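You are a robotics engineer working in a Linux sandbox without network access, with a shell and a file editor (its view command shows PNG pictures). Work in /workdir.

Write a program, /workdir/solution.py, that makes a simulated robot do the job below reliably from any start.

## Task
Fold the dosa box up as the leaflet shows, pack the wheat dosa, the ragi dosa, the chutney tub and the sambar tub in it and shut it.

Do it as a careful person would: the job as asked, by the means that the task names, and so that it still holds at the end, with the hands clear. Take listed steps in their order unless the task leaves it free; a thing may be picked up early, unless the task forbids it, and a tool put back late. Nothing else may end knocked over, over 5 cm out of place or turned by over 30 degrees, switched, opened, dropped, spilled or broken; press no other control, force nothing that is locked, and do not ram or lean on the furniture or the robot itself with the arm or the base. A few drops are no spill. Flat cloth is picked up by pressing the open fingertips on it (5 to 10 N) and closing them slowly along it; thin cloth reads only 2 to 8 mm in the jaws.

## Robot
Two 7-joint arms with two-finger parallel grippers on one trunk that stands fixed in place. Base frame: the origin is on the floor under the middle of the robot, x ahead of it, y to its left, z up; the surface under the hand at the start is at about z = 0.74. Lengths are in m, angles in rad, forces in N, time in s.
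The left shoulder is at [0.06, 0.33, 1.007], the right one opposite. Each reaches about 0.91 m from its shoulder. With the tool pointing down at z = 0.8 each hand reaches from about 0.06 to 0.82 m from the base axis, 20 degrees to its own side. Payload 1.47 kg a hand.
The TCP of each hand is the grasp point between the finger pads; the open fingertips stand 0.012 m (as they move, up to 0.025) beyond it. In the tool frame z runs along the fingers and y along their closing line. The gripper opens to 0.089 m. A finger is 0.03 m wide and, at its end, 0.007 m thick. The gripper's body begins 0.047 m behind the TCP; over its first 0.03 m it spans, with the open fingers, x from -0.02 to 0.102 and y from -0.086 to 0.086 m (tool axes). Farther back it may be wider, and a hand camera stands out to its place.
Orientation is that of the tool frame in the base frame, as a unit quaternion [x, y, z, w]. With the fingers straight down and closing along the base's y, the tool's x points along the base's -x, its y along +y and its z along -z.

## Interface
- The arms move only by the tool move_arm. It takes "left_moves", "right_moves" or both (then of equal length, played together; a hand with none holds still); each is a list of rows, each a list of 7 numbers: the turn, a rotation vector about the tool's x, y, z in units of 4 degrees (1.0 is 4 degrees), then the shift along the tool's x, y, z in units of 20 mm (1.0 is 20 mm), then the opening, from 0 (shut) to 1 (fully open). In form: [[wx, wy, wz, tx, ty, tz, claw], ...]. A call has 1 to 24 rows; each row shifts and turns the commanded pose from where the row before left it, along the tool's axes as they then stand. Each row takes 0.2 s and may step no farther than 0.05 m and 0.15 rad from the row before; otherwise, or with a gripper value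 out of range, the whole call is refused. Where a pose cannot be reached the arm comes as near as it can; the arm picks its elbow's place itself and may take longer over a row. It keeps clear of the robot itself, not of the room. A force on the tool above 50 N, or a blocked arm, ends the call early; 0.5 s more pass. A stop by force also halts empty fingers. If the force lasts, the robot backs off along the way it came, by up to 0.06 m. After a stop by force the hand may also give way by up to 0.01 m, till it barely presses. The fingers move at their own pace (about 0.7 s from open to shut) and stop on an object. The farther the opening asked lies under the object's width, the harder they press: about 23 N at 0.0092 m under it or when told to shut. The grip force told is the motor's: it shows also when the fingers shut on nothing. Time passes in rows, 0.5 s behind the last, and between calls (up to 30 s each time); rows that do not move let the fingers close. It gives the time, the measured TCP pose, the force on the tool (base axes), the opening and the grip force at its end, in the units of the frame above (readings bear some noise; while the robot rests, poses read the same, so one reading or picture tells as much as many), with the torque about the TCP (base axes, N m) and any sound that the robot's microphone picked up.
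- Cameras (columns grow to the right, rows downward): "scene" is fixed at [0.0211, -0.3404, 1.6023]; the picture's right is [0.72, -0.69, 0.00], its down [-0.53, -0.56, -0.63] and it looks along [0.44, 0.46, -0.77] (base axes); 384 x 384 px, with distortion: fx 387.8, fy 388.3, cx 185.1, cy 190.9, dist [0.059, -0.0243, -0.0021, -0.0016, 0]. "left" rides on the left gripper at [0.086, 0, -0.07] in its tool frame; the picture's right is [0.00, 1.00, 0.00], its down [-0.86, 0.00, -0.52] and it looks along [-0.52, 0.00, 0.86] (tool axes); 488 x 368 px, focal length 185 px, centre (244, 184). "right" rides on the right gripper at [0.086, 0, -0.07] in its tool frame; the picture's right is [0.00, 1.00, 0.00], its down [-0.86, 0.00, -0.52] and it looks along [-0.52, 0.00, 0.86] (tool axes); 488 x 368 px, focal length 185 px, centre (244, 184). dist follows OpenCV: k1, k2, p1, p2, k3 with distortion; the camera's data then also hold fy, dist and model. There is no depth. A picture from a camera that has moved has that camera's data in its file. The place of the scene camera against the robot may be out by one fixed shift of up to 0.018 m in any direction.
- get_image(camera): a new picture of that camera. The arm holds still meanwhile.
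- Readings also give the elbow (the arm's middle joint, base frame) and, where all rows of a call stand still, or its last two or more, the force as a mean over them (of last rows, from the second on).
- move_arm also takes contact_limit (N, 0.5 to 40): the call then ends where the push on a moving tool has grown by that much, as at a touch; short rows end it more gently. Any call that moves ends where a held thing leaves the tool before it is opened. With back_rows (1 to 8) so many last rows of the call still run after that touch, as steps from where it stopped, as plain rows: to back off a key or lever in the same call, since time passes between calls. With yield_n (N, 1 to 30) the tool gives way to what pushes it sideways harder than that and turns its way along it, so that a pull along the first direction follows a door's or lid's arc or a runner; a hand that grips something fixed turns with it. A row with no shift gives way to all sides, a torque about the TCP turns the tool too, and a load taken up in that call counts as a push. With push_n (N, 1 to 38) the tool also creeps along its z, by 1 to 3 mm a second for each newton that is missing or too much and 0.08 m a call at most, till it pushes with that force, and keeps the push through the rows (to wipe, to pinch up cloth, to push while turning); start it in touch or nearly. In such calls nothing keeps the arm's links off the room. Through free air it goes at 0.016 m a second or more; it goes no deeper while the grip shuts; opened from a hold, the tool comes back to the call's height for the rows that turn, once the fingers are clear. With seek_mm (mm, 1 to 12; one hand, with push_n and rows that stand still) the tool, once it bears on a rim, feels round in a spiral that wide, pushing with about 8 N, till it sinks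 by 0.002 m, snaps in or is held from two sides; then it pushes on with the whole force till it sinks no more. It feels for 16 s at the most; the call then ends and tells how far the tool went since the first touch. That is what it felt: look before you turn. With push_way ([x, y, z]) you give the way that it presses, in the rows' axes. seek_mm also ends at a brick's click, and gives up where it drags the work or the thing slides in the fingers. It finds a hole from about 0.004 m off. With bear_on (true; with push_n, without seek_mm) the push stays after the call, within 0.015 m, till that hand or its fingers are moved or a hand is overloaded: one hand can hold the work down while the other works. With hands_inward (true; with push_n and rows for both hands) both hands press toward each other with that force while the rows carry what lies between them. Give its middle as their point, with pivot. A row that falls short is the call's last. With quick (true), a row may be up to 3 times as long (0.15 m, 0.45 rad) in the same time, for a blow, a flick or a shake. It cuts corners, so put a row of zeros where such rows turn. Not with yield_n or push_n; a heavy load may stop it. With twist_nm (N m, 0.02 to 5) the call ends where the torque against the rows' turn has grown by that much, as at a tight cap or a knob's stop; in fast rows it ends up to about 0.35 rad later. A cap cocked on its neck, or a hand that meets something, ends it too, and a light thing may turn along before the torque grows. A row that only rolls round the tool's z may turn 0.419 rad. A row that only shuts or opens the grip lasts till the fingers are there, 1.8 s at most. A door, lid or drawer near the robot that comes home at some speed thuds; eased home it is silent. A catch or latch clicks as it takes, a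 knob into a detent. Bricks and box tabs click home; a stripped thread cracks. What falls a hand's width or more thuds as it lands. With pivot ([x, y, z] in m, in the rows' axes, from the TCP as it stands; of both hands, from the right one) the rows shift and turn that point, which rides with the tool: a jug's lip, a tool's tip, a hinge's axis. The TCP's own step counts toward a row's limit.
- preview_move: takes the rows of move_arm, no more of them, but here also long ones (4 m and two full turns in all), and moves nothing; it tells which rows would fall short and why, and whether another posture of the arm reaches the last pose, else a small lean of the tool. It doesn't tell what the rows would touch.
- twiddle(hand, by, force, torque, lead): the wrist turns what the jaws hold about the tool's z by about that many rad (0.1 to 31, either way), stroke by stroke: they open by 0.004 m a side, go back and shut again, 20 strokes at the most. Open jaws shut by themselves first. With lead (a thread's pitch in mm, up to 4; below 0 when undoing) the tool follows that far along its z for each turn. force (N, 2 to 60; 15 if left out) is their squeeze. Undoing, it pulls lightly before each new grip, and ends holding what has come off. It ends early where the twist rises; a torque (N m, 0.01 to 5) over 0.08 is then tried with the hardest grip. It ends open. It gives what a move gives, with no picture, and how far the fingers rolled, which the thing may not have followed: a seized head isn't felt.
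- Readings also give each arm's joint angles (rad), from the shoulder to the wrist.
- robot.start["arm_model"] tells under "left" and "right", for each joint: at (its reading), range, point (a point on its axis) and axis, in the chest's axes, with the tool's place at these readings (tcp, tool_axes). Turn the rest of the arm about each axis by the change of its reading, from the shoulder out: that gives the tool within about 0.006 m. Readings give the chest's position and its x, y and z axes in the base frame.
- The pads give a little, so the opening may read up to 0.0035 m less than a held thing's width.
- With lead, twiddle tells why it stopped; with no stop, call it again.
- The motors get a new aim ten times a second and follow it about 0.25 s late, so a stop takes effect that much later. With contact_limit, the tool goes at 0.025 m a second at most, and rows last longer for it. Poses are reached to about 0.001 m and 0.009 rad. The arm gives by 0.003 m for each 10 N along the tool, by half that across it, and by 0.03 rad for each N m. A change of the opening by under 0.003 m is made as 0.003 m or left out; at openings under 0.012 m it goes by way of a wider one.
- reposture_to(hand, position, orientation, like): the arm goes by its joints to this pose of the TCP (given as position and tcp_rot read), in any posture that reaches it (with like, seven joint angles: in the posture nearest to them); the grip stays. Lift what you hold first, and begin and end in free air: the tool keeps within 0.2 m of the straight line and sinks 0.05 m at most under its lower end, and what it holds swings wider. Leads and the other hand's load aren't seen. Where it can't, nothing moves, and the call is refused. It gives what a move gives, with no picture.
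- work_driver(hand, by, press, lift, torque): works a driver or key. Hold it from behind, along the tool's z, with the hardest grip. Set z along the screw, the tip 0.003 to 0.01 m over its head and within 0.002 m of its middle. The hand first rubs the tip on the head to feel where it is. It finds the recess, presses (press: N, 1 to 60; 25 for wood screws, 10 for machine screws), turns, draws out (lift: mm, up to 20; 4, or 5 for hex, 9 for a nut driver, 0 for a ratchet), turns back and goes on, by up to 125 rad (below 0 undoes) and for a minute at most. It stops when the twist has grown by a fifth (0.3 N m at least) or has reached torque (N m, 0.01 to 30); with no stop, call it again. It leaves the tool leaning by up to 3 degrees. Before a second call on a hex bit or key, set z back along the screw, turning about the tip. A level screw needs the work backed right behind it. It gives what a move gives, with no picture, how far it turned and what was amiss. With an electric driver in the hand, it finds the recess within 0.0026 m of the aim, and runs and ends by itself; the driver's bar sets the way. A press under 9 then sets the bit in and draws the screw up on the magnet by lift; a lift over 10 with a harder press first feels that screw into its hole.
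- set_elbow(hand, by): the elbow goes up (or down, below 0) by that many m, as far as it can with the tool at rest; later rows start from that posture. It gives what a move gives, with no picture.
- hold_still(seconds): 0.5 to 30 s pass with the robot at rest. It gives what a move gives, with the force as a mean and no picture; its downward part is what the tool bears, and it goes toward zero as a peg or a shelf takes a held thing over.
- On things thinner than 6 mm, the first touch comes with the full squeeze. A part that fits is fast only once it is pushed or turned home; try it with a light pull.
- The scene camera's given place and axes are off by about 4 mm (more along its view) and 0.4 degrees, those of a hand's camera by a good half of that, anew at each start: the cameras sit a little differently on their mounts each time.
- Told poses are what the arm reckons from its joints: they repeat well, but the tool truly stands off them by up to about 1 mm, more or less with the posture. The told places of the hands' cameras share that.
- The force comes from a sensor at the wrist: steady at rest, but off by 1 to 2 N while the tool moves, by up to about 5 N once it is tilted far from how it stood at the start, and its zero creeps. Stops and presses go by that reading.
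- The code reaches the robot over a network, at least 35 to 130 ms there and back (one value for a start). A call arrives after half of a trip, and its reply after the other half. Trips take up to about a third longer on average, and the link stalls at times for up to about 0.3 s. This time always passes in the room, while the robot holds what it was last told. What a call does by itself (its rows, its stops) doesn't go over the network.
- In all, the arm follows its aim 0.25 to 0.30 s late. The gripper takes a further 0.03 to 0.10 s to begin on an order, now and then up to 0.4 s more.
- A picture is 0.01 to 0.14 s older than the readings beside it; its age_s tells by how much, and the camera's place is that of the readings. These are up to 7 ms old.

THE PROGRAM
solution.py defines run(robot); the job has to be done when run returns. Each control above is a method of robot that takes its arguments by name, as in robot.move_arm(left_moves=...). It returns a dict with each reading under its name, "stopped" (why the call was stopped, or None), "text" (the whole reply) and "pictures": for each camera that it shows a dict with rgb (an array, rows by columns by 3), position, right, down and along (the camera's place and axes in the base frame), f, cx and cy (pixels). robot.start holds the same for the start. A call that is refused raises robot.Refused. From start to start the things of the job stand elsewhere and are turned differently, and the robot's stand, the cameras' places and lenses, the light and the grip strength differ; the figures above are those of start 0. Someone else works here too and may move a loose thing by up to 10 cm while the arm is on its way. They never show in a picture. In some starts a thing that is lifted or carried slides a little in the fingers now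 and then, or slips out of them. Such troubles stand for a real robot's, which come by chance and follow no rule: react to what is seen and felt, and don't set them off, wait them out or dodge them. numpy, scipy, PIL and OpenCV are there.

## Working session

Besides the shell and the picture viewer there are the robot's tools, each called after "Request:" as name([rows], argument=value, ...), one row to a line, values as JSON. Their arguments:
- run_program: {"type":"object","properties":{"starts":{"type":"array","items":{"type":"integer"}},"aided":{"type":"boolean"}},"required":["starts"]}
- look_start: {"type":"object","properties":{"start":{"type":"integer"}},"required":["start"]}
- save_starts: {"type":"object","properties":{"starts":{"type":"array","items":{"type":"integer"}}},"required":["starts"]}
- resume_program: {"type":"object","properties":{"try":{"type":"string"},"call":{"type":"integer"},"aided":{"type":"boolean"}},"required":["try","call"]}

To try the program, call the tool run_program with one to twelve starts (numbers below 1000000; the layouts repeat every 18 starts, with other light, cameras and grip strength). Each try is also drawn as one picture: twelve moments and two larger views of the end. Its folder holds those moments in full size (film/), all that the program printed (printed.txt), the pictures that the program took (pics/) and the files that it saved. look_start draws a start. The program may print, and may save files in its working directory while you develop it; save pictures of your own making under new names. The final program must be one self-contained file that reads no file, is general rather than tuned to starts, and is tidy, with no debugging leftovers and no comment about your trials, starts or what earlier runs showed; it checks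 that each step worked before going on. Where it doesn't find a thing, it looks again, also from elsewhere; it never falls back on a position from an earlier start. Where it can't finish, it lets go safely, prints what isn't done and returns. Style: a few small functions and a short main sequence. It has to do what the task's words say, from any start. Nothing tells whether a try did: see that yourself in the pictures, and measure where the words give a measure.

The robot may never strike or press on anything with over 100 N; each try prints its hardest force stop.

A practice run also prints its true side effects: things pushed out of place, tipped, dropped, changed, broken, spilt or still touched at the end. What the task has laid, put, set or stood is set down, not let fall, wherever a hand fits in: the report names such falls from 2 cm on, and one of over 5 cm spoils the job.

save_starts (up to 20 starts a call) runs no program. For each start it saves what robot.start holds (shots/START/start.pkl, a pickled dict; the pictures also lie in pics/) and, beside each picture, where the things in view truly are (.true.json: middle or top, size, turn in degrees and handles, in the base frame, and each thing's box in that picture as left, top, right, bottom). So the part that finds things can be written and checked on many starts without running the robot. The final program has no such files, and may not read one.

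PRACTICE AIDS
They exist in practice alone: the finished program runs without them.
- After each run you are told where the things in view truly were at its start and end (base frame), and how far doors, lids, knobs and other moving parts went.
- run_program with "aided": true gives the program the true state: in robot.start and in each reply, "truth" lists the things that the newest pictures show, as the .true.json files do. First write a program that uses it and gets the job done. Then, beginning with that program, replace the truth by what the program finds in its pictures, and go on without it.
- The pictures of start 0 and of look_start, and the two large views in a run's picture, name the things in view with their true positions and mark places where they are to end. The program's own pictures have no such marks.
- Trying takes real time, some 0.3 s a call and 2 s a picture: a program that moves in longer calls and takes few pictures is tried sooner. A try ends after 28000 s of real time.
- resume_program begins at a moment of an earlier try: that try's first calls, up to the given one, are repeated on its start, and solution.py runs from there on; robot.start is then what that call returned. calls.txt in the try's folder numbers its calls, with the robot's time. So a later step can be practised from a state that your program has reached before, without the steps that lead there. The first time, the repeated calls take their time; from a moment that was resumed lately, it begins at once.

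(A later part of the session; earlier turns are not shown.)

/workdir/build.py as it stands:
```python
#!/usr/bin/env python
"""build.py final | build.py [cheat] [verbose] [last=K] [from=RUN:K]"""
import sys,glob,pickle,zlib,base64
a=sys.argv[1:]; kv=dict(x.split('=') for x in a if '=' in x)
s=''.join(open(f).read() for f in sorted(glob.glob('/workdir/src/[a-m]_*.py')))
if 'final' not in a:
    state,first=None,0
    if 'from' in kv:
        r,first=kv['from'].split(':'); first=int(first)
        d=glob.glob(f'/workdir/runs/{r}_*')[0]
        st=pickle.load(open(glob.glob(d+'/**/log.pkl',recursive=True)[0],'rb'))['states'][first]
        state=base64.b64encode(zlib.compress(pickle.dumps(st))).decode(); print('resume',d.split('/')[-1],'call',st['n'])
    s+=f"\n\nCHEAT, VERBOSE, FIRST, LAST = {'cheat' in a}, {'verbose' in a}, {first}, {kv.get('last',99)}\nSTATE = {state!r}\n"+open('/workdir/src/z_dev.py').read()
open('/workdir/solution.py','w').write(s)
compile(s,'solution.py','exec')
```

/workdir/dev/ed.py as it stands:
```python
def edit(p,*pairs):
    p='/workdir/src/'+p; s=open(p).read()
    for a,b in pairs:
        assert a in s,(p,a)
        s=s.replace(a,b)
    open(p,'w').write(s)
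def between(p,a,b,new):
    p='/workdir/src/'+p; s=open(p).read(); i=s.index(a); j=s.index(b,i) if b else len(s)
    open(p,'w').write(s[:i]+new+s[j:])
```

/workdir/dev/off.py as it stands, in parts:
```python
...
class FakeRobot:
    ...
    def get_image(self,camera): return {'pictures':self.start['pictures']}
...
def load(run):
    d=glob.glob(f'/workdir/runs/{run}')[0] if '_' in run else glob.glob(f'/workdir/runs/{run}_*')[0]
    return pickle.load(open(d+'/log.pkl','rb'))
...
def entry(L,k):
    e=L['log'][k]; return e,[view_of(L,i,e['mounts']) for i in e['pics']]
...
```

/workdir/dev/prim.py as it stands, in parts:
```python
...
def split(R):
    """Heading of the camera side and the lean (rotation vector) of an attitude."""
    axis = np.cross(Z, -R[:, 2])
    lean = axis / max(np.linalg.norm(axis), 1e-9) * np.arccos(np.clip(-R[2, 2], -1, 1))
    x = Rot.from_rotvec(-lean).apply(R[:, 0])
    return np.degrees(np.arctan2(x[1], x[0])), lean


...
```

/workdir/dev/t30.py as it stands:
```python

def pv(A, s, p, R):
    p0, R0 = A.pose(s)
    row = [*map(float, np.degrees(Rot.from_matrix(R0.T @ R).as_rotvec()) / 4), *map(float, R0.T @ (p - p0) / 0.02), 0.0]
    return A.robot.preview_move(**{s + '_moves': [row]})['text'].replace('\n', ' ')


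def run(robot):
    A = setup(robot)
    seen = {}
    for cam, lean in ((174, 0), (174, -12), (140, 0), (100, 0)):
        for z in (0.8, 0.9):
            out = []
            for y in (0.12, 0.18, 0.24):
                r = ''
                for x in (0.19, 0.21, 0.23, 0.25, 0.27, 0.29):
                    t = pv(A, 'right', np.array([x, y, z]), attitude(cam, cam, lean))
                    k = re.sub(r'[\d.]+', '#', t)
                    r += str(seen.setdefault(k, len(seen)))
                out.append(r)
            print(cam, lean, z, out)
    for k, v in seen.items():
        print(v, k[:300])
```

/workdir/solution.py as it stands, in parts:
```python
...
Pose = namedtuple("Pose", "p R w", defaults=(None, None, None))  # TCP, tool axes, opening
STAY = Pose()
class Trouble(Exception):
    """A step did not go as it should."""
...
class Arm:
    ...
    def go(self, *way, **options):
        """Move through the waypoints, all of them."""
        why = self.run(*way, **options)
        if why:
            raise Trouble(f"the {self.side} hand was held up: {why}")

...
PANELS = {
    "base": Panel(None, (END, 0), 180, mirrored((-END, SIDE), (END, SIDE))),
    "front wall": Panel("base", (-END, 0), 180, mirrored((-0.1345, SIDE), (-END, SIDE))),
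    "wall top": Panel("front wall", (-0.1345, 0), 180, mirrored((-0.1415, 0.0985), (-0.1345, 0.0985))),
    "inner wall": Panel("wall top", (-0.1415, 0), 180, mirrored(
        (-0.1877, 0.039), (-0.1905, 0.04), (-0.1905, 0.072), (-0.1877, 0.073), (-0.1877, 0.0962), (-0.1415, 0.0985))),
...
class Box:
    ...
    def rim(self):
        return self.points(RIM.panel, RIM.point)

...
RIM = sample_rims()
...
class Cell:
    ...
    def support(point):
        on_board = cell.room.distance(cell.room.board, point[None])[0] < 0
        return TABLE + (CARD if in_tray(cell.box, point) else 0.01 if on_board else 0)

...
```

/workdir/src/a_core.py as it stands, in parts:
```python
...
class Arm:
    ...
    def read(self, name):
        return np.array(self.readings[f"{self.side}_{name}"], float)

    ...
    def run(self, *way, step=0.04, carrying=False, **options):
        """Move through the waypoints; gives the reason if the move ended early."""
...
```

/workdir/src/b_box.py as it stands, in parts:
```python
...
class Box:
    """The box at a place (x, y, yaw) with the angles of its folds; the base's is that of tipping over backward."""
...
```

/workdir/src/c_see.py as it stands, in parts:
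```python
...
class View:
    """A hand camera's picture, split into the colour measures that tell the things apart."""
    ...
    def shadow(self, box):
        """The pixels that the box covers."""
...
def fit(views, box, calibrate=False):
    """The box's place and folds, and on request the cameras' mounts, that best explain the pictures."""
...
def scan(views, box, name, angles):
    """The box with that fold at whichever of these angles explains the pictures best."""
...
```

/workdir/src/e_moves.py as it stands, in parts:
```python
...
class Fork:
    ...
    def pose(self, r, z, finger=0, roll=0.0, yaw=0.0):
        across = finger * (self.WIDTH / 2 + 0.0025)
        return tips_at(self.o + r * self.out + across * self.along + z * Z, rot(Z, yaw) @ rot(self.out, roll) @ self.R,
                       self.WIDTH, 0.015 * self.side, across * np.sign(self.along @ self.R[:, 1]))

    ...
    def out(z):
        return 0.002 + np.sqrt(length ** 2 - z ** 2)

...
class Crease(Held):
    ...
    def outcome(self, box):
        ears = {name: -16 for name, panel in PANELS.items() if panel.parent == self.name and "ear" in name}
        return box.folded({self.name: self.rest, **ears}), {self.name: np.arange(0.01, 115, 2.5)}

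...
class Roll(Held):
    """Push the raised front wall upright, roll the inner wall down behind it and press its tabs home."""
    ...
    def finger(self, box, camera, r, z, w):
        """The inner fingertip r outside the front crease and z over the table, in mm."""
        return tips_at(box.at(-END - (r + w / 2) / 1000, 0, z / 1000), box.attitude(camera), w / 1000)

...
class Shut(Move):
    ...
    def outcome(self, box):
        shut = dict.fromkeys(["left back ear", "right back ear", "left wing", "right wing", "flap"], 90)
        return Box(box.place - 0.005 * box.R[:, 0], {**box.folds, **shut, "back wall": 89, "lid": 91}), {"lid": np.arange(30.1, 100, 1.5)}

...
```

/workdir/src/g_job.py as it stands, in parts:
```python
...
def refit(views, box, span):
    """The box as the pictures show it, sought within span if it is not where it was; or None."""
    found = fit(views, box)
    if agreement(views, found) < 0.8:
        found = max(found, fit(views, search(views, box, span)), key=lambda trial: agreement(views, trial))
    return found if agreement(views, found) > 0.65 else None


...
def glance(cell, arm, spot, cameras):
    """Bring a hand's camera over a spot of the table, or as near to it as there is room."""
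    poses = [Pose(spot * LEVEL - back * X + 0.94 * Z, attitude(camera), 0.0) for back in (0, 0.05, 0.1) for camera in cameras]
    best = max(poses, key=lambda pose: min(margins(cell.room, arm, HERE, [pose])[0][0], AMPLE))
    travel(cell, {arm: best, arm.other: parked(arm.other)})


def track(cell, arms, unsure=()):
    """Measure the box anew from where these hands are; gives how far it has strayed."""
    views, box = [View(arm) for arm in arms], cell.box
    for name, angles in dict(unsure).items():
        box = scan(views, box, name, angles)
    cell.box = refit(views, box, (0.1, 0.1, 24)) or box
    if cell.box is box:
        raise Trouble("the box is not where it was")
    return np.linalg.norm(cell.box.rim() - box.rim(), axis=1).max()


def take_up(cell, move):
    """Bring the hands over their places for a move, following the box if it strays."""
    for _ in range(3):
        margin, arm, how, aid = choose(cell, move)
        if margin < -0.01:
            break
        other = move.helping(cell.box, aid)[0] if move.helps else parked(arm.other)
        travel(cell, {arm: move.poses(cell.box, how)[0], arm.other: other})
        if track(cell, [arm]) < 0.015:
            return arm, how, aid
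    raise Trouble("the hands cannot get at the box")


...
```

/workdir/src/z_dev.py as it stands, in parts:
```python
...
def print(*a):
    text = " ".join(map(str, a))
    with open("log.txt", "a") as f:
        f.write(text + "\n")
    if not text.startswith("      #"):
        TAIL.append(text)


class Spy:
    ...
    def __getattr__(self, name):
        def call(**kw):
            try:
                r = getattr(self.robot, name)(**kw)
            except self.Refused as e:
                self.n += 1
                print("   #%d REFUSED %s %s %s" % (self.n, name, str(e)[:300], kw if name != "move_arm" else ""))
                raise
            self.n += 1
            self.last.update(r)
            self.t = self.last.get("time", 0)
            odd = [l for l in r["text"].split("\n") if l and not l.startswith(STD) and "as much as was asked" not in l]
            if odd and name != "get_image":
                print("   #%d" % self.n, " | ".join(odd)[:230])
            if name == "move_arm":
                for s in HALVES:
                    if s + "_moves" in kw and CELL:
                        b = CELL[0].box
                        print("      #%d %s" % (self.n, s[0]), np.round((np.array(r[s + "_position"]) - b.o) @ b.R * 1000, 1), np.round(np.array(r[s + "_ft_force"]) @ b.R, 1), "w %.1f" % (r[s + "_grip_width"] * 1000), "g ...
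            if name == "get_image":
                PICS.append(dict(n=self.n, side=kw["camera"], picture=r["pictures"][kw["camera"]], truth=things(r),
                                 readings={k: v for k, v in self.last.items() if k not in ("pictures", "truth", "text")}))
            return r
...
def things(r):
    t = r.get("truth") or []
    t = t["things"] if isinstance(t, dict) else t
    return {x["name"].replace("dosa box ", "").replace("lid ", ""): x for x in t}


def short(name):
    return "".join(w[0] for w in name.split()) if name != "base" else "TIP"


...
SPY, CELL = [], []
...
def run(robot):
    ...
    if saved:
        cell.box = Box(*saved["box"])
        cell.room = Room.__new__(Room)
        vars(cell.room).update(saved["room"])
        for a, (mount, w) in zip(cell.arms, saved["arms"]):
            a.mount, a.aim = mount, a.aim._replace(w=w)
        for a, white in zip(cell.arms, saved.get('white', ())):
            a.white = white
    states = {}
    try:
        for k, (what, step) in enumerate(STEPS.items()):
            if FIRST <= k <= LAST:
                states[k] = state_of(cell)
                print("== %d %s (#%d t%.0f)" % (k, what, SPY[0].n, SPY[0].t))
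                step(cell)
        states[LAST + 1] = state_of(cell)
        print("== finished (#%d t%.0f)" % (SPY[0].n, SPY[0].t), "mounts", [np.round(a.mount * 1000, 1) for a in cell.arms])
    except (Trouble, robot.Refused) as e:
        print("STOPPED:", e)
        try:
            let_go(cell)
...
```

View /tmp/m.png

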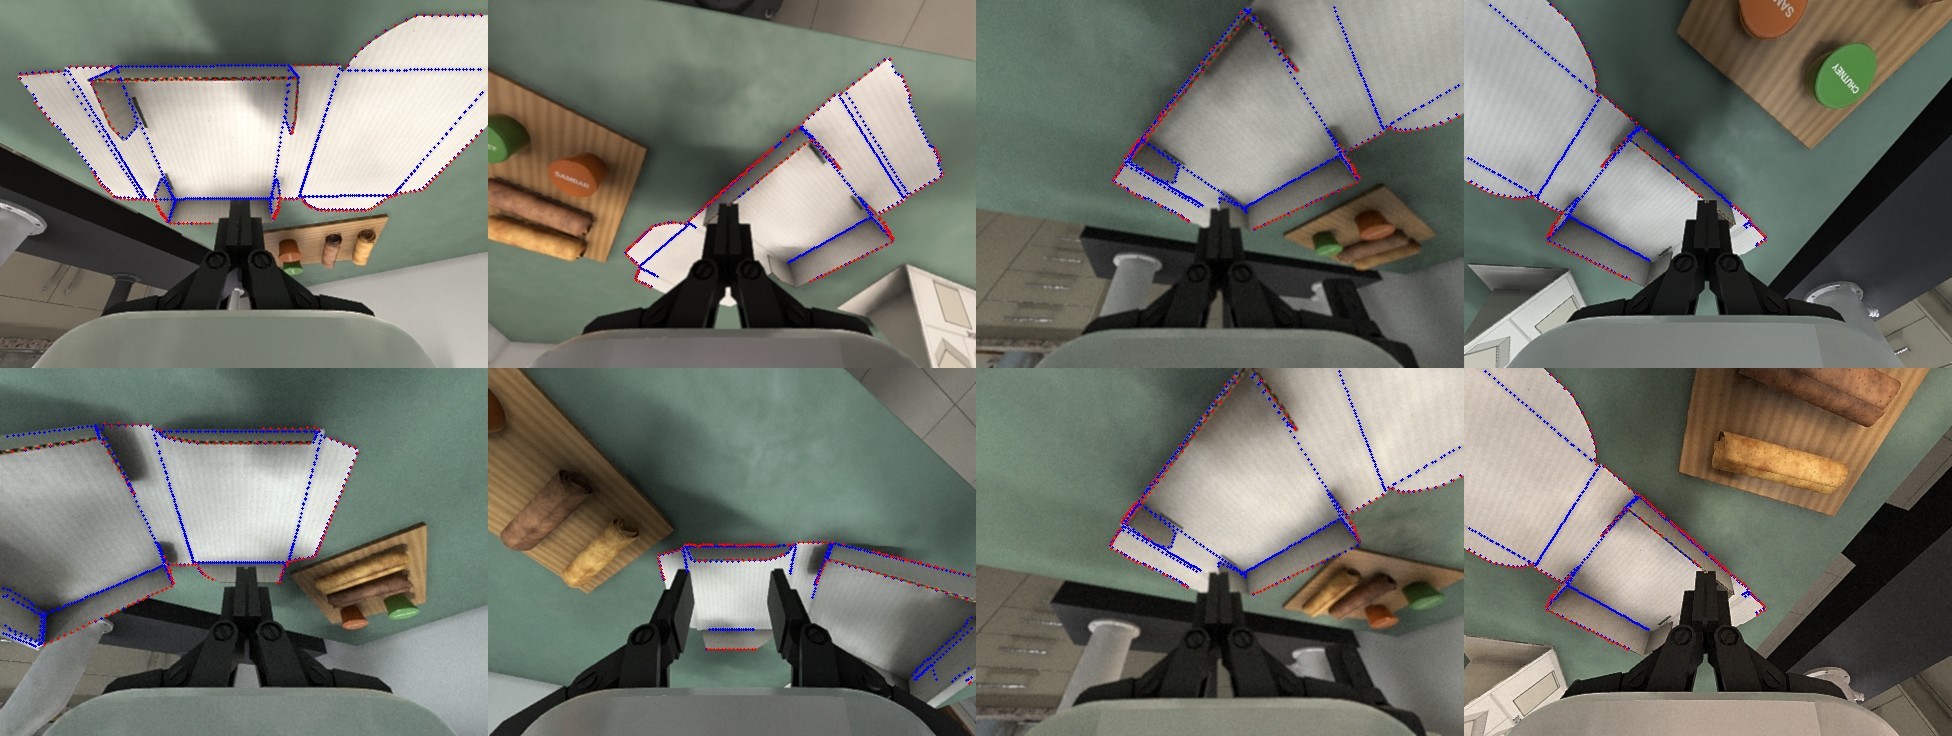

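```bash
cd /workdir && cat > /tmp/e.py <<'E'
exec(open('dev/ed.py').read())
between('c_see.py','def scan(','def blobs','''def scan(views, box, name, angles):
    """The box with that fold at whichever of these angles explains the pictures best."""
    def merit(angle):
        trial, total = folded(angle), -min(abs(angle - box.folds[name]) / 10, 2)
        for view in views:
            for marks in (outline_marks, edge_marks):
                total += np.sum(np.clip(marks(view, trial, np.arange(-1.5, 1.6))[-1].max(1, initial=0), 0, 1.5) - PEN)
            total -= 0.02 * np.sum(view.table * view.shadow(trial))
        return total

    def folded(angle):
        return box.folded(dict.fromkeys(("base", "back wall") if name == "base" else (name,), angle + 0.01))

    return folded(max(angles, key=merit))


''')
E
python /tmp/e.py; cat > dev/scan_test.py <<'E'
exec(open('dev/off.py').read())
from multiprocessing import Pool
PEN=float(sys.argv[1])
def one(run):
    L=load(run); out=[]; seen=set()
    for k,e in enumerate(L['log']):
        if not e.get('unsure'): continue
        key=tuple(e['unsure'])
        if key in seen: continue
        seen.add(key)
        for kk in (k,k-1):
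            _,V=entry(L,kk); T={}
            for v in V: T.update(v.truth)
            b=Box(*e['prior'])
            if kk<k and ('base' in key or 'back wall' in key): continue
            for n,a in e['unsure'].items(): b=scan(V,b,n,a)
            b=fit(V,b)
            for n in key:
                m='back wall' if n=='base' else n
                t=T[m]['now'] if m in T else None
                if t is None: t=e['prior'][1][n] if kk==k else L['log'][kk]['post'][1].get(n,0)
                out.append((run[4:],kk,n,kk==k,round(b.folds[n]),round(t)))
    return out
R=sum(Pool(2).map(one,sys.argv[2:]),[])
for after in (True,False):
    a=[r for r in R if r[3]==after]; print('after' if after else 'before',len(a),'sd %.1f'%np.std([r[4]-r[5] for r in a if abs(r[4]-r[5])<=6]),[r[:3]+r[4:] for r in a if abs(r[4]-r[5])>(6 if after else 25)])
E
for p in 0.5 0.9; do python dev/scan_test.py $p 048_start0 048_start2 048_start3 048_start4 048_start5 048_start7 047_start6; done
```

```text
after 63 sd 1.1 [('start3', 16, 'right front ear', 0, 83), ('start4', 19, 'front wall', 96, 45), ('start5', 16, 'right front ear', 0, 83)]
before 57 sd 1.9 [('start0', 12, 'left back ear', 82, -15), ('start0', 15, 'right back ear', 82, -18), ('start3', 12, 'left back ear', 82, -15), ('start4', 12, 'left back ear', 82, -13), ('start4', 15, 'right back ear', 75, -16), ('start7', 15, 'right back ear', 82, -12), ('start6', 16, 'right back ear', 82, -8)]
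after 63 sd 1.1 [('start4', 19, 'front wall', 96, 45), ('start6', 20, 'front wall', 110, 45)]
before 57 sd 1.9 [('start0', 12, 'left back ear', 82, -15), ('start0', 15, 'right back ear', 82, -18), ('start3', 12, 'left back ear', 82, -15), ('start4', 12, 'left back ear', 82, -13), ('start4', 15, 'right back ear', 75, -16), ('start7', 15, 'right back ear', 82, -12), ('start6', 16, 'right back ear', 82, -8)]
```

```bash
cd /workdir && cat > /tmp/e.py <<'E'
exec(open('dev/ed.py').read())
between('c_see.py','def scan(','def blobs','''def support(view, box):
    """How much of a picture speaks for the box's rims, less what speaks against them."""
    total = -0.02 * np.sum(view.table * view.shadow(box))
    for marks in (outline_marks, edge_marks):
        _, _, pixels, _, strength = marks(view, box, np.arange(-1.5, 1.6))
        crowd = np.maximum(1 - np.linalg.norm(pixels[:, None] - pixels, axis=2) / 7, 0).sum(1)
        total += np.sum((np.clip(strength.max(1, initial=0), 0, 1.5) - PEN) / crowd)
    return total


def scan(views, box, name, angles):
    """The box with that fold at the angle that the pictures support best, and how clearly they do."""
    trials = [box.folded(dict.fromkeys(("base", "back wall") if name == "base" else (name,), a + 0.01)) for a in angles]
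    merits = np.array([sum(support(view, trial) for view in views) for trial in trials])
    best = np.argmax(merits - np.minimum(np.abs(angles - box.folds[name]) / 10, 2))
    return trials[best], merits[best] - merits[np.abs(angles - angles[best]) > 15].max(initial=-99)


''')
s=open('dev/scan_test.py').read()
s=s.replace("for n,a in e['unsure'].items(): b=scan(V,b,n,a)","C={}\n            for n,a in e['unsure'].items(): b,C[n]=scan(V,b,n,a)").replace("round(t)))","round(t),round(C[n])))")
s+="    print('   clear',sorted(r[6] for r in a))\n"
open('dev/scan_test.py','w').write(s)
E
python /tmp/e.py; for p in 0.4 0.7; do python dev/scan_test.py $p 048_start0 048_start2 048_start3 048_start4 048_start5 048_start7 047_start6; done
```

```text
after 63 sd 1.1 []
   clear [0, 0, 5, 6, 7, 8, 8, 8, 9, 10, 11, 11, 12, 12, 12, 12, 13, 13, 13, 13, 14, 14, 15, 15, 15, 15, 16, 17, 18, 18, 18, 18, 19, 19, 20, 25, 25, 27, 28, 28, 30, 31, 33, 40, 44, 54, 56, 57, 58, 58, 60, 61, 64, 65, 67, 67, 72, 95, 103, 109, 111, 131, 146]
before 57 sd 1.8 [('start0', 12, 'left back ear', 82, -15, 0), ('start0', 15, 'right back ear', 82, -18, 0), ('start3', 12, 'left back ear', 82, -15, 0), ('start4', 12, 'left back ear', 82, -13, 0), ('start4', 15, 'right back ear', 82, -16, -1), ('start7', 9, 'right side', 30, 0, 0), ('start7', 15, 'right back ear', 82, -12, 0), ('start6', 3, 'right side', 29, 0, 0), ('start6', 9, 'left side', 30, 0, 3), ('start6', 16, 'right back ear', 82, -8, 0)]
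   clear [-1, 0, 0, 0, 0, 0, 0, 0, 0, 0, 1, 1, 1, 2, 3, 3, 4, 7, 7, 8, 8, 9, 10, 10, 10, 11, 12, 13, 13, 13, 13, 13, 14, 14, 14, 14, 15, 15, 16, 16, 16, 18, 18, 22, 22, 27, 28, 28, 28, 29, 29, 29, 29, 47, 48, 48, 49]
after 63 sd 1.1 [('start4', 19, 'front wall', 96, 45, 11)]
   clear [0, 1, 2, 6, 6, 7, 7, 8, 8, 10, 11, 11, 11, 11, 11, 12, 12, 13, 13, 13, 13, 14, 14, 14, 14, 15, 15, 16, 16, 17, 17, 17, 18, 18, 20, 25, 25, 27, 27, 28, 30, 31, 33, 41, 44, 47, 54, 54, 55, 55, 56, 57, 57, 61, 61, 64, 70, 91, 100, 104, 108, 129, 143]
before 57 sd 1.8 [('start0', 12, 'left back ear', 82, -15, 0), ('start0', 15, 'right back ear', 82, -18, 0), ('start3', 12, 'left back ear', 82, -15, 0), ('start4', 12, 'left back ear', 82, -13, 0), ('start4', 15, 'right back ear', 75, -16, 0), ('start7', 15, 'right back ear', 82, -12, 0), ('start6', 16, 'right back ear', 82, -8, 0)]
   clear [0, 0, 0, 0, 0, 0, 0, 1, 2, 2, 3, 4, 5, 5, 5, 6, 6, 6, 6, 7, 7, 8, 9, 9, 10, 10, 10, 11, 12, 13, 13, 13, 13, 13, 13, 14, 14, 14, 15, 15, 15, 15, 19, 21, 22, 24, 28, 29, 29, 29, 29, 30, 30, 44, 46, 46, 46]
```

```bash
cd /workdir && cat > /tmp/e.py <<'E'
exec(open('dev/ed.py').read())
edit('c_see.py',("- PEN)","- 0.4)"))
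between('g_job.py','def track(','def take_up','''def track(cell, arms, unsure=()):
    """Measure the box anew from where these hands are, and closer by if need be; gives how far it has strayed."""
    views, box = [View(arm) for arm in arms], cell.box
    for name, angles in dict(unsure).items():
        if scan(views, box, name, angles)[1] < 4:
            spot = box.rim()[RIM.panel == list(PANELS).index(name)].mean(0)
            arm = min(arms, key=lambda arm: np.linalg.norm(arm.aim.p - spot))
            glance(cell, arm, spot, (0, 60, -60, 120, -120, 180))
            views.append(View(arm))
        box = scan(views, box, name, angles)[0]
    found = refit(views, box, (0.1, 0.1, 24))
    if not found:
        raise Trouble("the box is not where it was")
    cell.box = found
    return np.linalg.norm(found.rim() - box.rim(), axis=1).max()


''')
edit('e_moves.py',("np.arange(0.01, 115, 2.5)","np.arange(0, 115, 2.5)"),("np.arange(30.1, 100, 1.5)","np.arange(30, 100, 1.5)"))
edit('z_dev.py',('''"w %.1f" % (r[s + "_grip_width"] * 1000), "g %.1f" % r[s + "_gripper_force"])''','''"w %.1f" % (r[s + "_grip_width"] * 1000), "g %.1f" % r[s + "_gripper_force"], "o", np.round(np.array(r[("left" if s == "right" else "right") + "_ft_force"]) @ b.R))'''),
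("    states = {}\n    try:\n","    states = {}\n    try:\n        if 'script' in globals():\n            script(cell)\n"))
s=open('build.py').read()
s=s.replace("        state=base64","""        if 'at' in kv:
            k,n=map(int,kv['at'].split(':')); LL=pickle.load(open(d+'/log.pkl','rb'))
            st={**st,'box':LL['log'][k]['post'],'n':n}
        state=base64""").replace("open('/workdir/solution.py','w')","if 'script' in kv: s+='\\n\\n'+open(kv['script']).read()\nopen('/workdir/solution.py','w')")
open('build.py','w').write(s)
E
python /tmp/e.py; cat > dev/s1.py <<'E'
def folds(cell, tag=''):
    r = SPY[0].get_image(camera='scene'); T = things(r)
    print(tag, {short(k): round(v['now']) for k, v in T.items() if 'now' in v and k in ('front wall', 'wall top', 'inner wall')}, T.get('dosa box', {}).get('tilt'))
def script(cell):
    arm = cell.arms[0]; box = cell.box; m = Roll()
    at = lambda r, z, w: m.finger(box, 90, r, z, w)
    arm.aim = at(-35.3, 7, 37.8)
    w = 35.3
    for less, z in np.linspace((w - 2, 7.5), (max(w - 12, 9), 14), 6):
        arm.go(at(5.5 - less, z, less)._replace(w=max(less / 1000 - 0.01, 0))); folds(cell)
    arm.go(STAY); folds(cell)
    w = 1000 * arm.pose().w
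    print(arm.run(Pose(w=(w + 2.5) / 1000))); folds(cell)
    print(arm.run(at(-w, 7, w + 2.5), STAY)); folds(cell)
E
./build.py from=048_start7:3 at=21:162 last=-1 script=dev/s1.py
```

```text
Traceback (most recent call last):
  File "/workdir/./build.py", line 10, in <module>
    d=glob.glob(f'/workdir/runs/{r}_*')[0]
      ~~~~~~~~~~~~~~~~~~~~~~~~~~~~~~~~~^^^
IndexError: list index out of range
```

Request:
resume_program(try="048_start7", call=162, aided=true)

```text
start 7: the program ran to its end; ended at 366 s after 16 calls; force stops 0; side effects: none; picture: runs/049_start7/film.png
truly, at the start (base frame, m): dosa box middle [0.484, 0.212, 0.741], turned -122.0 degrees; wheat dosa middle [0.472, -0.066, 0.765], turned -165.0 degrees; dosa box inside top [0.486, 0.211, 0.743], turned -122.0 degrees; ragi dosa middle [0.486, -0.134, 0.765], turned -170.0 degrees; chutney tub middle [0.55, -0.217, 0.767], turned -168.0 degrees; sambar tub middle [0.461, -0.235, 0.767], turned -168.0 degrees; dosa box front wall middle [0.39, 0.27, 0.741], turned to -0.0 degrees (shut 90.0, open 0.0); dosa box back wall middle [0.578, 0.154, 0.741], turned to -0.0 degrees (shut 90.0, open 0.0); dosa box left side middle [0.55, 0.319, 0.741], turned to 0.0 degrees (shut 90.0, open 0.0); dosa box right side middle [0.418, 0.105, 0.741], turned to 0.0 degrees (shut 90.0, open 0.0); dosa box wall top middle [0.367, 0.285, 0.741], turned to -0.0 degrees (shut 90.0, open 0.0); dosa box left back ear middle [0.644, 0.261, 0.741], turned to 0.0 degrees (shut 90.0, open 0.0); dosa box left front ear middle [0.455, 0.378, 0.741], turned to -0.0 degrees (shut 90.0, open 0.0); dosa box inner wall middle [0.344, 0.299, 0.741], turned to -0.0 degrees (shut 90.0, open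 0.0); dosa box right back ear middle [0.512, 0.047, 0.741], turned to 0.0 degrees (shut 90.0, open 0.0); dosa box right front ear middle [0.323, 0.164, 0.741], turned to -0.0 degrees (shut 90.0, open 0.0)
truly, at the end (base frame, m): dosa box middle [0.529, 0.183, 0.741], turned -123.0 degrees; wheat dosa middle [0.472, -0.066, 0.765], turned -165.0 degrees; dosa box inside top [0.53, 0.182, 0.743], turned -123.0 degrees; ragi dosa middle [0.486, -0.134, 0.765], turned -170.0 degrees; chutney tub middle [0.55, -0.217, 0.767], turned -168.0 degrees; sambar tub middle [0.461, -0.235, 0.767], turned -168.0 degrees; dosa box inner wall middle [0.444, 0.238, 0.804], turned to 23.1 degrees (shut 90.0, open 0.0); dosa box wall top middle [0.431, 0.246, 0.782], turned to 54.0 degrees (shut 90.0, open 0.0); dosa box right front ear middle [0.416, 0.168, 0.767], turned to 84.4 degrees (shut 90.0, open 0.0); dosa box front wall middle [0.443, 0.238, 0.76], turned to 50.8 degrees (shut 90.0, open 0.0); dosa box right side middle [0.472, 0.097, 0.766], turned to 86.5 degrees (shut 90.0, open 0.0); parts board middle [0.491, -0.158, 0.745], turned -168.0 degrees; dosa box left front ear middle [0.497, 0.292, 0.767], turned to 84.4 degrees (shut 90.0, open 0.0); dosa box right back ear middle [0.56, 0.072, 0.767], turned to 82.8 degrees (shut 90.0, open 0.0); dosa box left side middle [0.585, 0.269, 0.766], turned to 86.4 degrees (shut 90.0, open 0.0); dosa box left back ear middle [0.641, 0.2, 0.767], turned to 85.9 degrees (shut 90.0, open 0.0)
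truly, parts that move: dosa box front wall turns from 90 (shut) to 0 (open) degrees: -0 at the start, -0 to 90.4 on the way, 50.8 at the end; dosa box back wall turns from 90 (shut) to 0 (open) degrees: -0 at the start, -0 to 0.1 on the way, 0 at the end; dosa box left side turns from 90 (shut) to 0 (open) degrees: 0 at the start, 0 to 147 on the way, 86.4 at the end; dosa box right side turns from 90 (shut) to 0 (open) degrees: 0 at the start, 0 to 146.6 on the way, 86.5 at the end; dosa box wall top turns from 90 (shut) to 0 (open) degrees: -0 at the start, -0 to 97.6 on the way, 54 at the end; dosa box left back ear turns from 90 (shut) to 0 (open) degrees: 0 at the start, -28.9 to 149.6 on the way, 85.9 at the end; dosa box left front ear turns from 90 (shut) to 0 (open) degrees: -0 at the start, -29 to 144.2 on the way, 84.4 at the end; dosa box inner wall turns from 90 (shut) to 0 (open) degrees: -0 at the start, -0 to 49 on the way, 23.1 at the end
   !! survey the box is not to be seen
   !! bearings the box is not to be seen
STOPPED: the box is not to be seen
```

```bash
cd /workdir && sed -i "s|d=glob.glob(f'/workdir/runs/{r}_\*')\[0\]|d=glob.glob(f'/workdir/runs/{r}' if '_' in r else f'/workdir/runs/{r}_*')[0]|" build.py && ./build.py from=048_start7:3 at=21:162 last=-1 script=dev/s1.py && tail -16 solution.py | cut -c1-160 && grep -n "look again\|closer by" src/g_job.py
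```

```text
resume 048_start7 call 162


def folds(cell, tag=''):
    r = SPY[0].get_image(camera='scene'); T = things(r)
    print(tag, {short(k): round(v['now']) for k, v in T.items() if 'now' in v and k in ('front wall', 'wall top', 'inner wall')}, T.get('dosa box', {}).get('til
def script(cell):
    arm = cell.arms[0]; box = cell.box; m = Roll()
    at = lambda r, z, w: m.finger(box, 90, r, z, w)
    arm.aim = at(-35.3, 7, 37.8)
    w = 35.3
    for less, z in np.linspace((w - 2, 7.5), (max(w - 12, 9), 14), 6):
        arm.go(at(5.5 - less, z, less)._replace(w=max(less / 1000 - 0.01, 0))); folds(cell)
    arm.go(STAY); folds(cell)
    w = 1000 * arm.pose().w
    print(arm.run(Pose(w=(w + 2.5) / 1000))); folds(cell)
    print(arm.run(at(-w, 7, w + 2.5), STAY)); folds(cell)
58:    """Measure the box anew from where these hands are, and closer by if need be; gives how far it has strayed."""
```

Request:
resume_program(try="048_start7", call=162, aided=true)

```text
start 7: the program ran to its end; ended at 352 s after 18 calls; force stops 0; side effects: dosa box is still touched; dosa box front is still touched; dosa box inner is still touched; picture: runs/050_start7/film.png
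truly, at the start (base frame, m): dosa box middle [0.484, 0.212, 0.741], turned -122.0 degrees; wheat dosa middle [0.472, -0.066, 0.765], turned -165.0 degrees; dosa box inside top [0.486, 0.211, 0.743], turned -122.0 degrees; ragi dosa middle [0.486, -0.134, 0.765], turned -170.0 degrees; chutney tub middle [0.55, -0.217, 0.767], turned -168.0 degrees; sambar tub middle [0.461, -0.235, 0.767], turned -168.0 degrees; dosa box front wall middle [0.39, 0.27, 0.741], turned to -0.0 degrees (shut 90.0, open 0.0); dosa box back wall middle [0.578, 0.154, 0.741], turned to -0.0 degrees (shut 90.0, open 0.0); dosa box left side middle [0.55, 0.319, 0.741], turned to 0.0 degrees (shut 90.0, open 0.0); dosa box right side middle [0.418, 0.105, 0.741], turned to 0.0 degrees (shut 90.0, open 0.0); dosa box wall top middle [0.367, 0.285, 0.741], turned to -0.0 degrees (shut 90.0, open 0.0); dosa box left back ear middle [0.644, 0.261, 0.741], turned to 0.0 degrees (shut 90.0, open 0.0); dosa box left front ear middle [0.455, 0.378, 0.741], turned to -0.0 degrees (shut 90.0, open 0.0); dosa box inner wall middle [0.344, 0.299, 0.741], turned to -0.0 degrees (shut 90.0, open 0.0); dosa box right back ear middle [0.512, 0.047, 0.741], turned to 0.0 degrees (shut 90.0, open 0.0); dosa box right front ear middle [0.323, 0.164, 0.741], turned to -0.0 degrees (shut 90.0, open 0.0)
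truly, at the end (base frame, m): dosa box middle [0.533, 0.188, 0.741], turned -123.0 degrees; wheat dosa middle [0.472, -0.066, 0.765], turned -165.0 degrees; dosa box inside top [0.534, 0.187, 0.743], turned -123.0 degrees; ragi dosa middle [0.486, -0.134, 0.765], turned -170.0 degrees; chutney tub middle [0.55, -0.217, 0.767], turned -168.0 degrees; sambar tub middle [0.461, -0.235, 0.767], turned -168.0 degrees; dosa box inner wall middle [0.47, 0.228, 0.768], turned to 81.7 degrees (shut 90.0, open 0.0); dosa box front wall middle [0.46, 0.235, 0.766], turned to 88.6 degrees (shut 90.0, open 0.0); dosa box wall top middle [0.462, 0.233, 0.79], turned to 83.4 degrees (shut 90.0, open 0.0); dosa box right back ear middle [0.565, 0.078, 0.766], turned to 82.9 degrees (shut 90.0, open 0.0); dosa box right side middle [0.478, 0.102, 0.766], turned to 88.7 degrees (shut 90.0, open 0.0); dosa box left front ear middle [0.502, 0.294, 0.766], turned to 89.5 degrees (shut 90.0, open 0.0); dosa box back wall middle [0.626, 0.128, 0.741], turned to 0.0 degrees (shut 90.0, open 0.0); dosa box left back ear middle [0.645, 0.205, 0.766], turned to 85.9 degrees (shut 90.0, open 0.0); dosa box left side middle [0.588, 0.273, 0.766], turned to 88.7 degrees (shut 90.0, open 0.0); dosa box lid middle [0.715, 0.071, 0.742], turned to -0.0 degrees (shut 90.0, open 0.0)
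truly, parts that move: dosa box front wall turns from 90 (shut) to 0 (open) degrees: -0 at the start, -0 to 90.4 on the way, 88.6 at the end; dosa box back wall turns from 90 (shut) to 0 (open) degrees: -0 at the start, -0 to 0.2 on the way, 0 at the end; dosa box left side turns from 90 (shut) to 0 (open) degrees: 0 at the start, 0 to 90.2 on the way, 88.7 at the end; dosa box right side turns from 90 (shut) to 0 (open) degrees: 0 at the start, 0 to 90.2 on the way, 88.7 at the end; dosa box wall top turns from 90 (shut) to 0 (open) degrees: -0 at the start, -0 to 97.6 on the way, 83.4 at the end; dosa box left back ear turns from 90 (shut) to 0 (open) degrees: 0 at the start, 0 to 85.9 on the way, 85.9 at the end; dosa box left front ear turns from 90 (shut) to 0 (open) degrees: -0 at the start, -0 to 90.4 on the way, 89.5 at the end; dosa box inner wall turns from 90 (shut) to 0 (open) degrees: -0 at the start, -0 to 90.6 on the way, 81.7 at the end
== finished (#180 t352) mounts [array([-0.6,  1.1, -2.8, -2.3, -2.8,  2.3]), array([ 1.7,  0.1,  3. , -2.9, -0.1,  2. ])]
```

```bash
cd /workdir && cat runs/050_start7/log.txt | cut -c1-170; grep -n "def poses" -A3 dev/t30.py | head; sed -n 1,200p runs/049_start7/printed.txt | head -5
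```

```text
      #163 l [-75.6   0.1  34.7] [-1.7  0.4  3.5] w 25.9 g 7.0 o [-0. -0. 33.]
 {'iw': 59, 'fw': 90, 'wt': 98} 0
      #165 l [-76.5   0.3  34.6] [0.3 0.2 1.2] w 24.8 g 10.1 o [-0. -0. 33.]
 {'iw': 62, 'fw': 89, 'wt': 97} 0
      #167 l [-77.4   0.2  34.8] [ 4.3  1.1 -3.2] w 24.1 g 15.5 o [-0. -0. 33.]
 {'iw': 63, 'fw': 89, 'wt': 96} 0
      #169 l [-77.6  -0.4  34.9] [ 7.2  0.5 -6.5] w 23.8 g 14.9 o [-0. -1. 33.]
 {'iw': 65, 'fw': 89, 'wt': 95} 0
      #171 l [-80.1  -0.6  35.4] [ 5.3 -0.2 -7.1] w 20.2 g 13.3 o [-1. -1. 34.]
 {'iw': 81, 'fw': 89, 'wt': 84} 0
      #173 l [-81.2  -0.9  36. ] [ 4.6 -0.2 -7.7] w 18.0 g 13.2 o [-1. -1. 33.]
 {'iw': 89, 'fw': 89, 'wt': 78} 0
      #175 l [-81.5  -0.9  35.9] [ 4.1 -0.1 -7.5] w 17.6 g 12.6 o [-1. -1. 33.]
 {'iw': 91, 'fw': 89, 'wt': 78} 0
      #177 l [-80.7  -1.4  36.5] [2.7 0.4 0. ] w 20.2 g 1.0 o [-1. -0. 33.]
None
 {'iw': 85, 'fw': 88, 'wt': 79} 0
      #179 l [-80.1  -0.3  34.4] [-0.6 -0.7  3.2] w 20.5 g 1.9 o [-1. -0. 33.]
None
 {'iw': 82, 'fw': 89, 'wt': 83} 0
== finished (#180 t352) mounts [array([-0.6,  1.1, -2.8, -2.3, -2.8,  2.3]), array([ 1.7,  0.1,  3. , -2.9, -0.1,  2. ])]
   !! survey the box is not to be seen
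   !! bearings the box is not to be seen
STOPPED: the box is not to be seen
```

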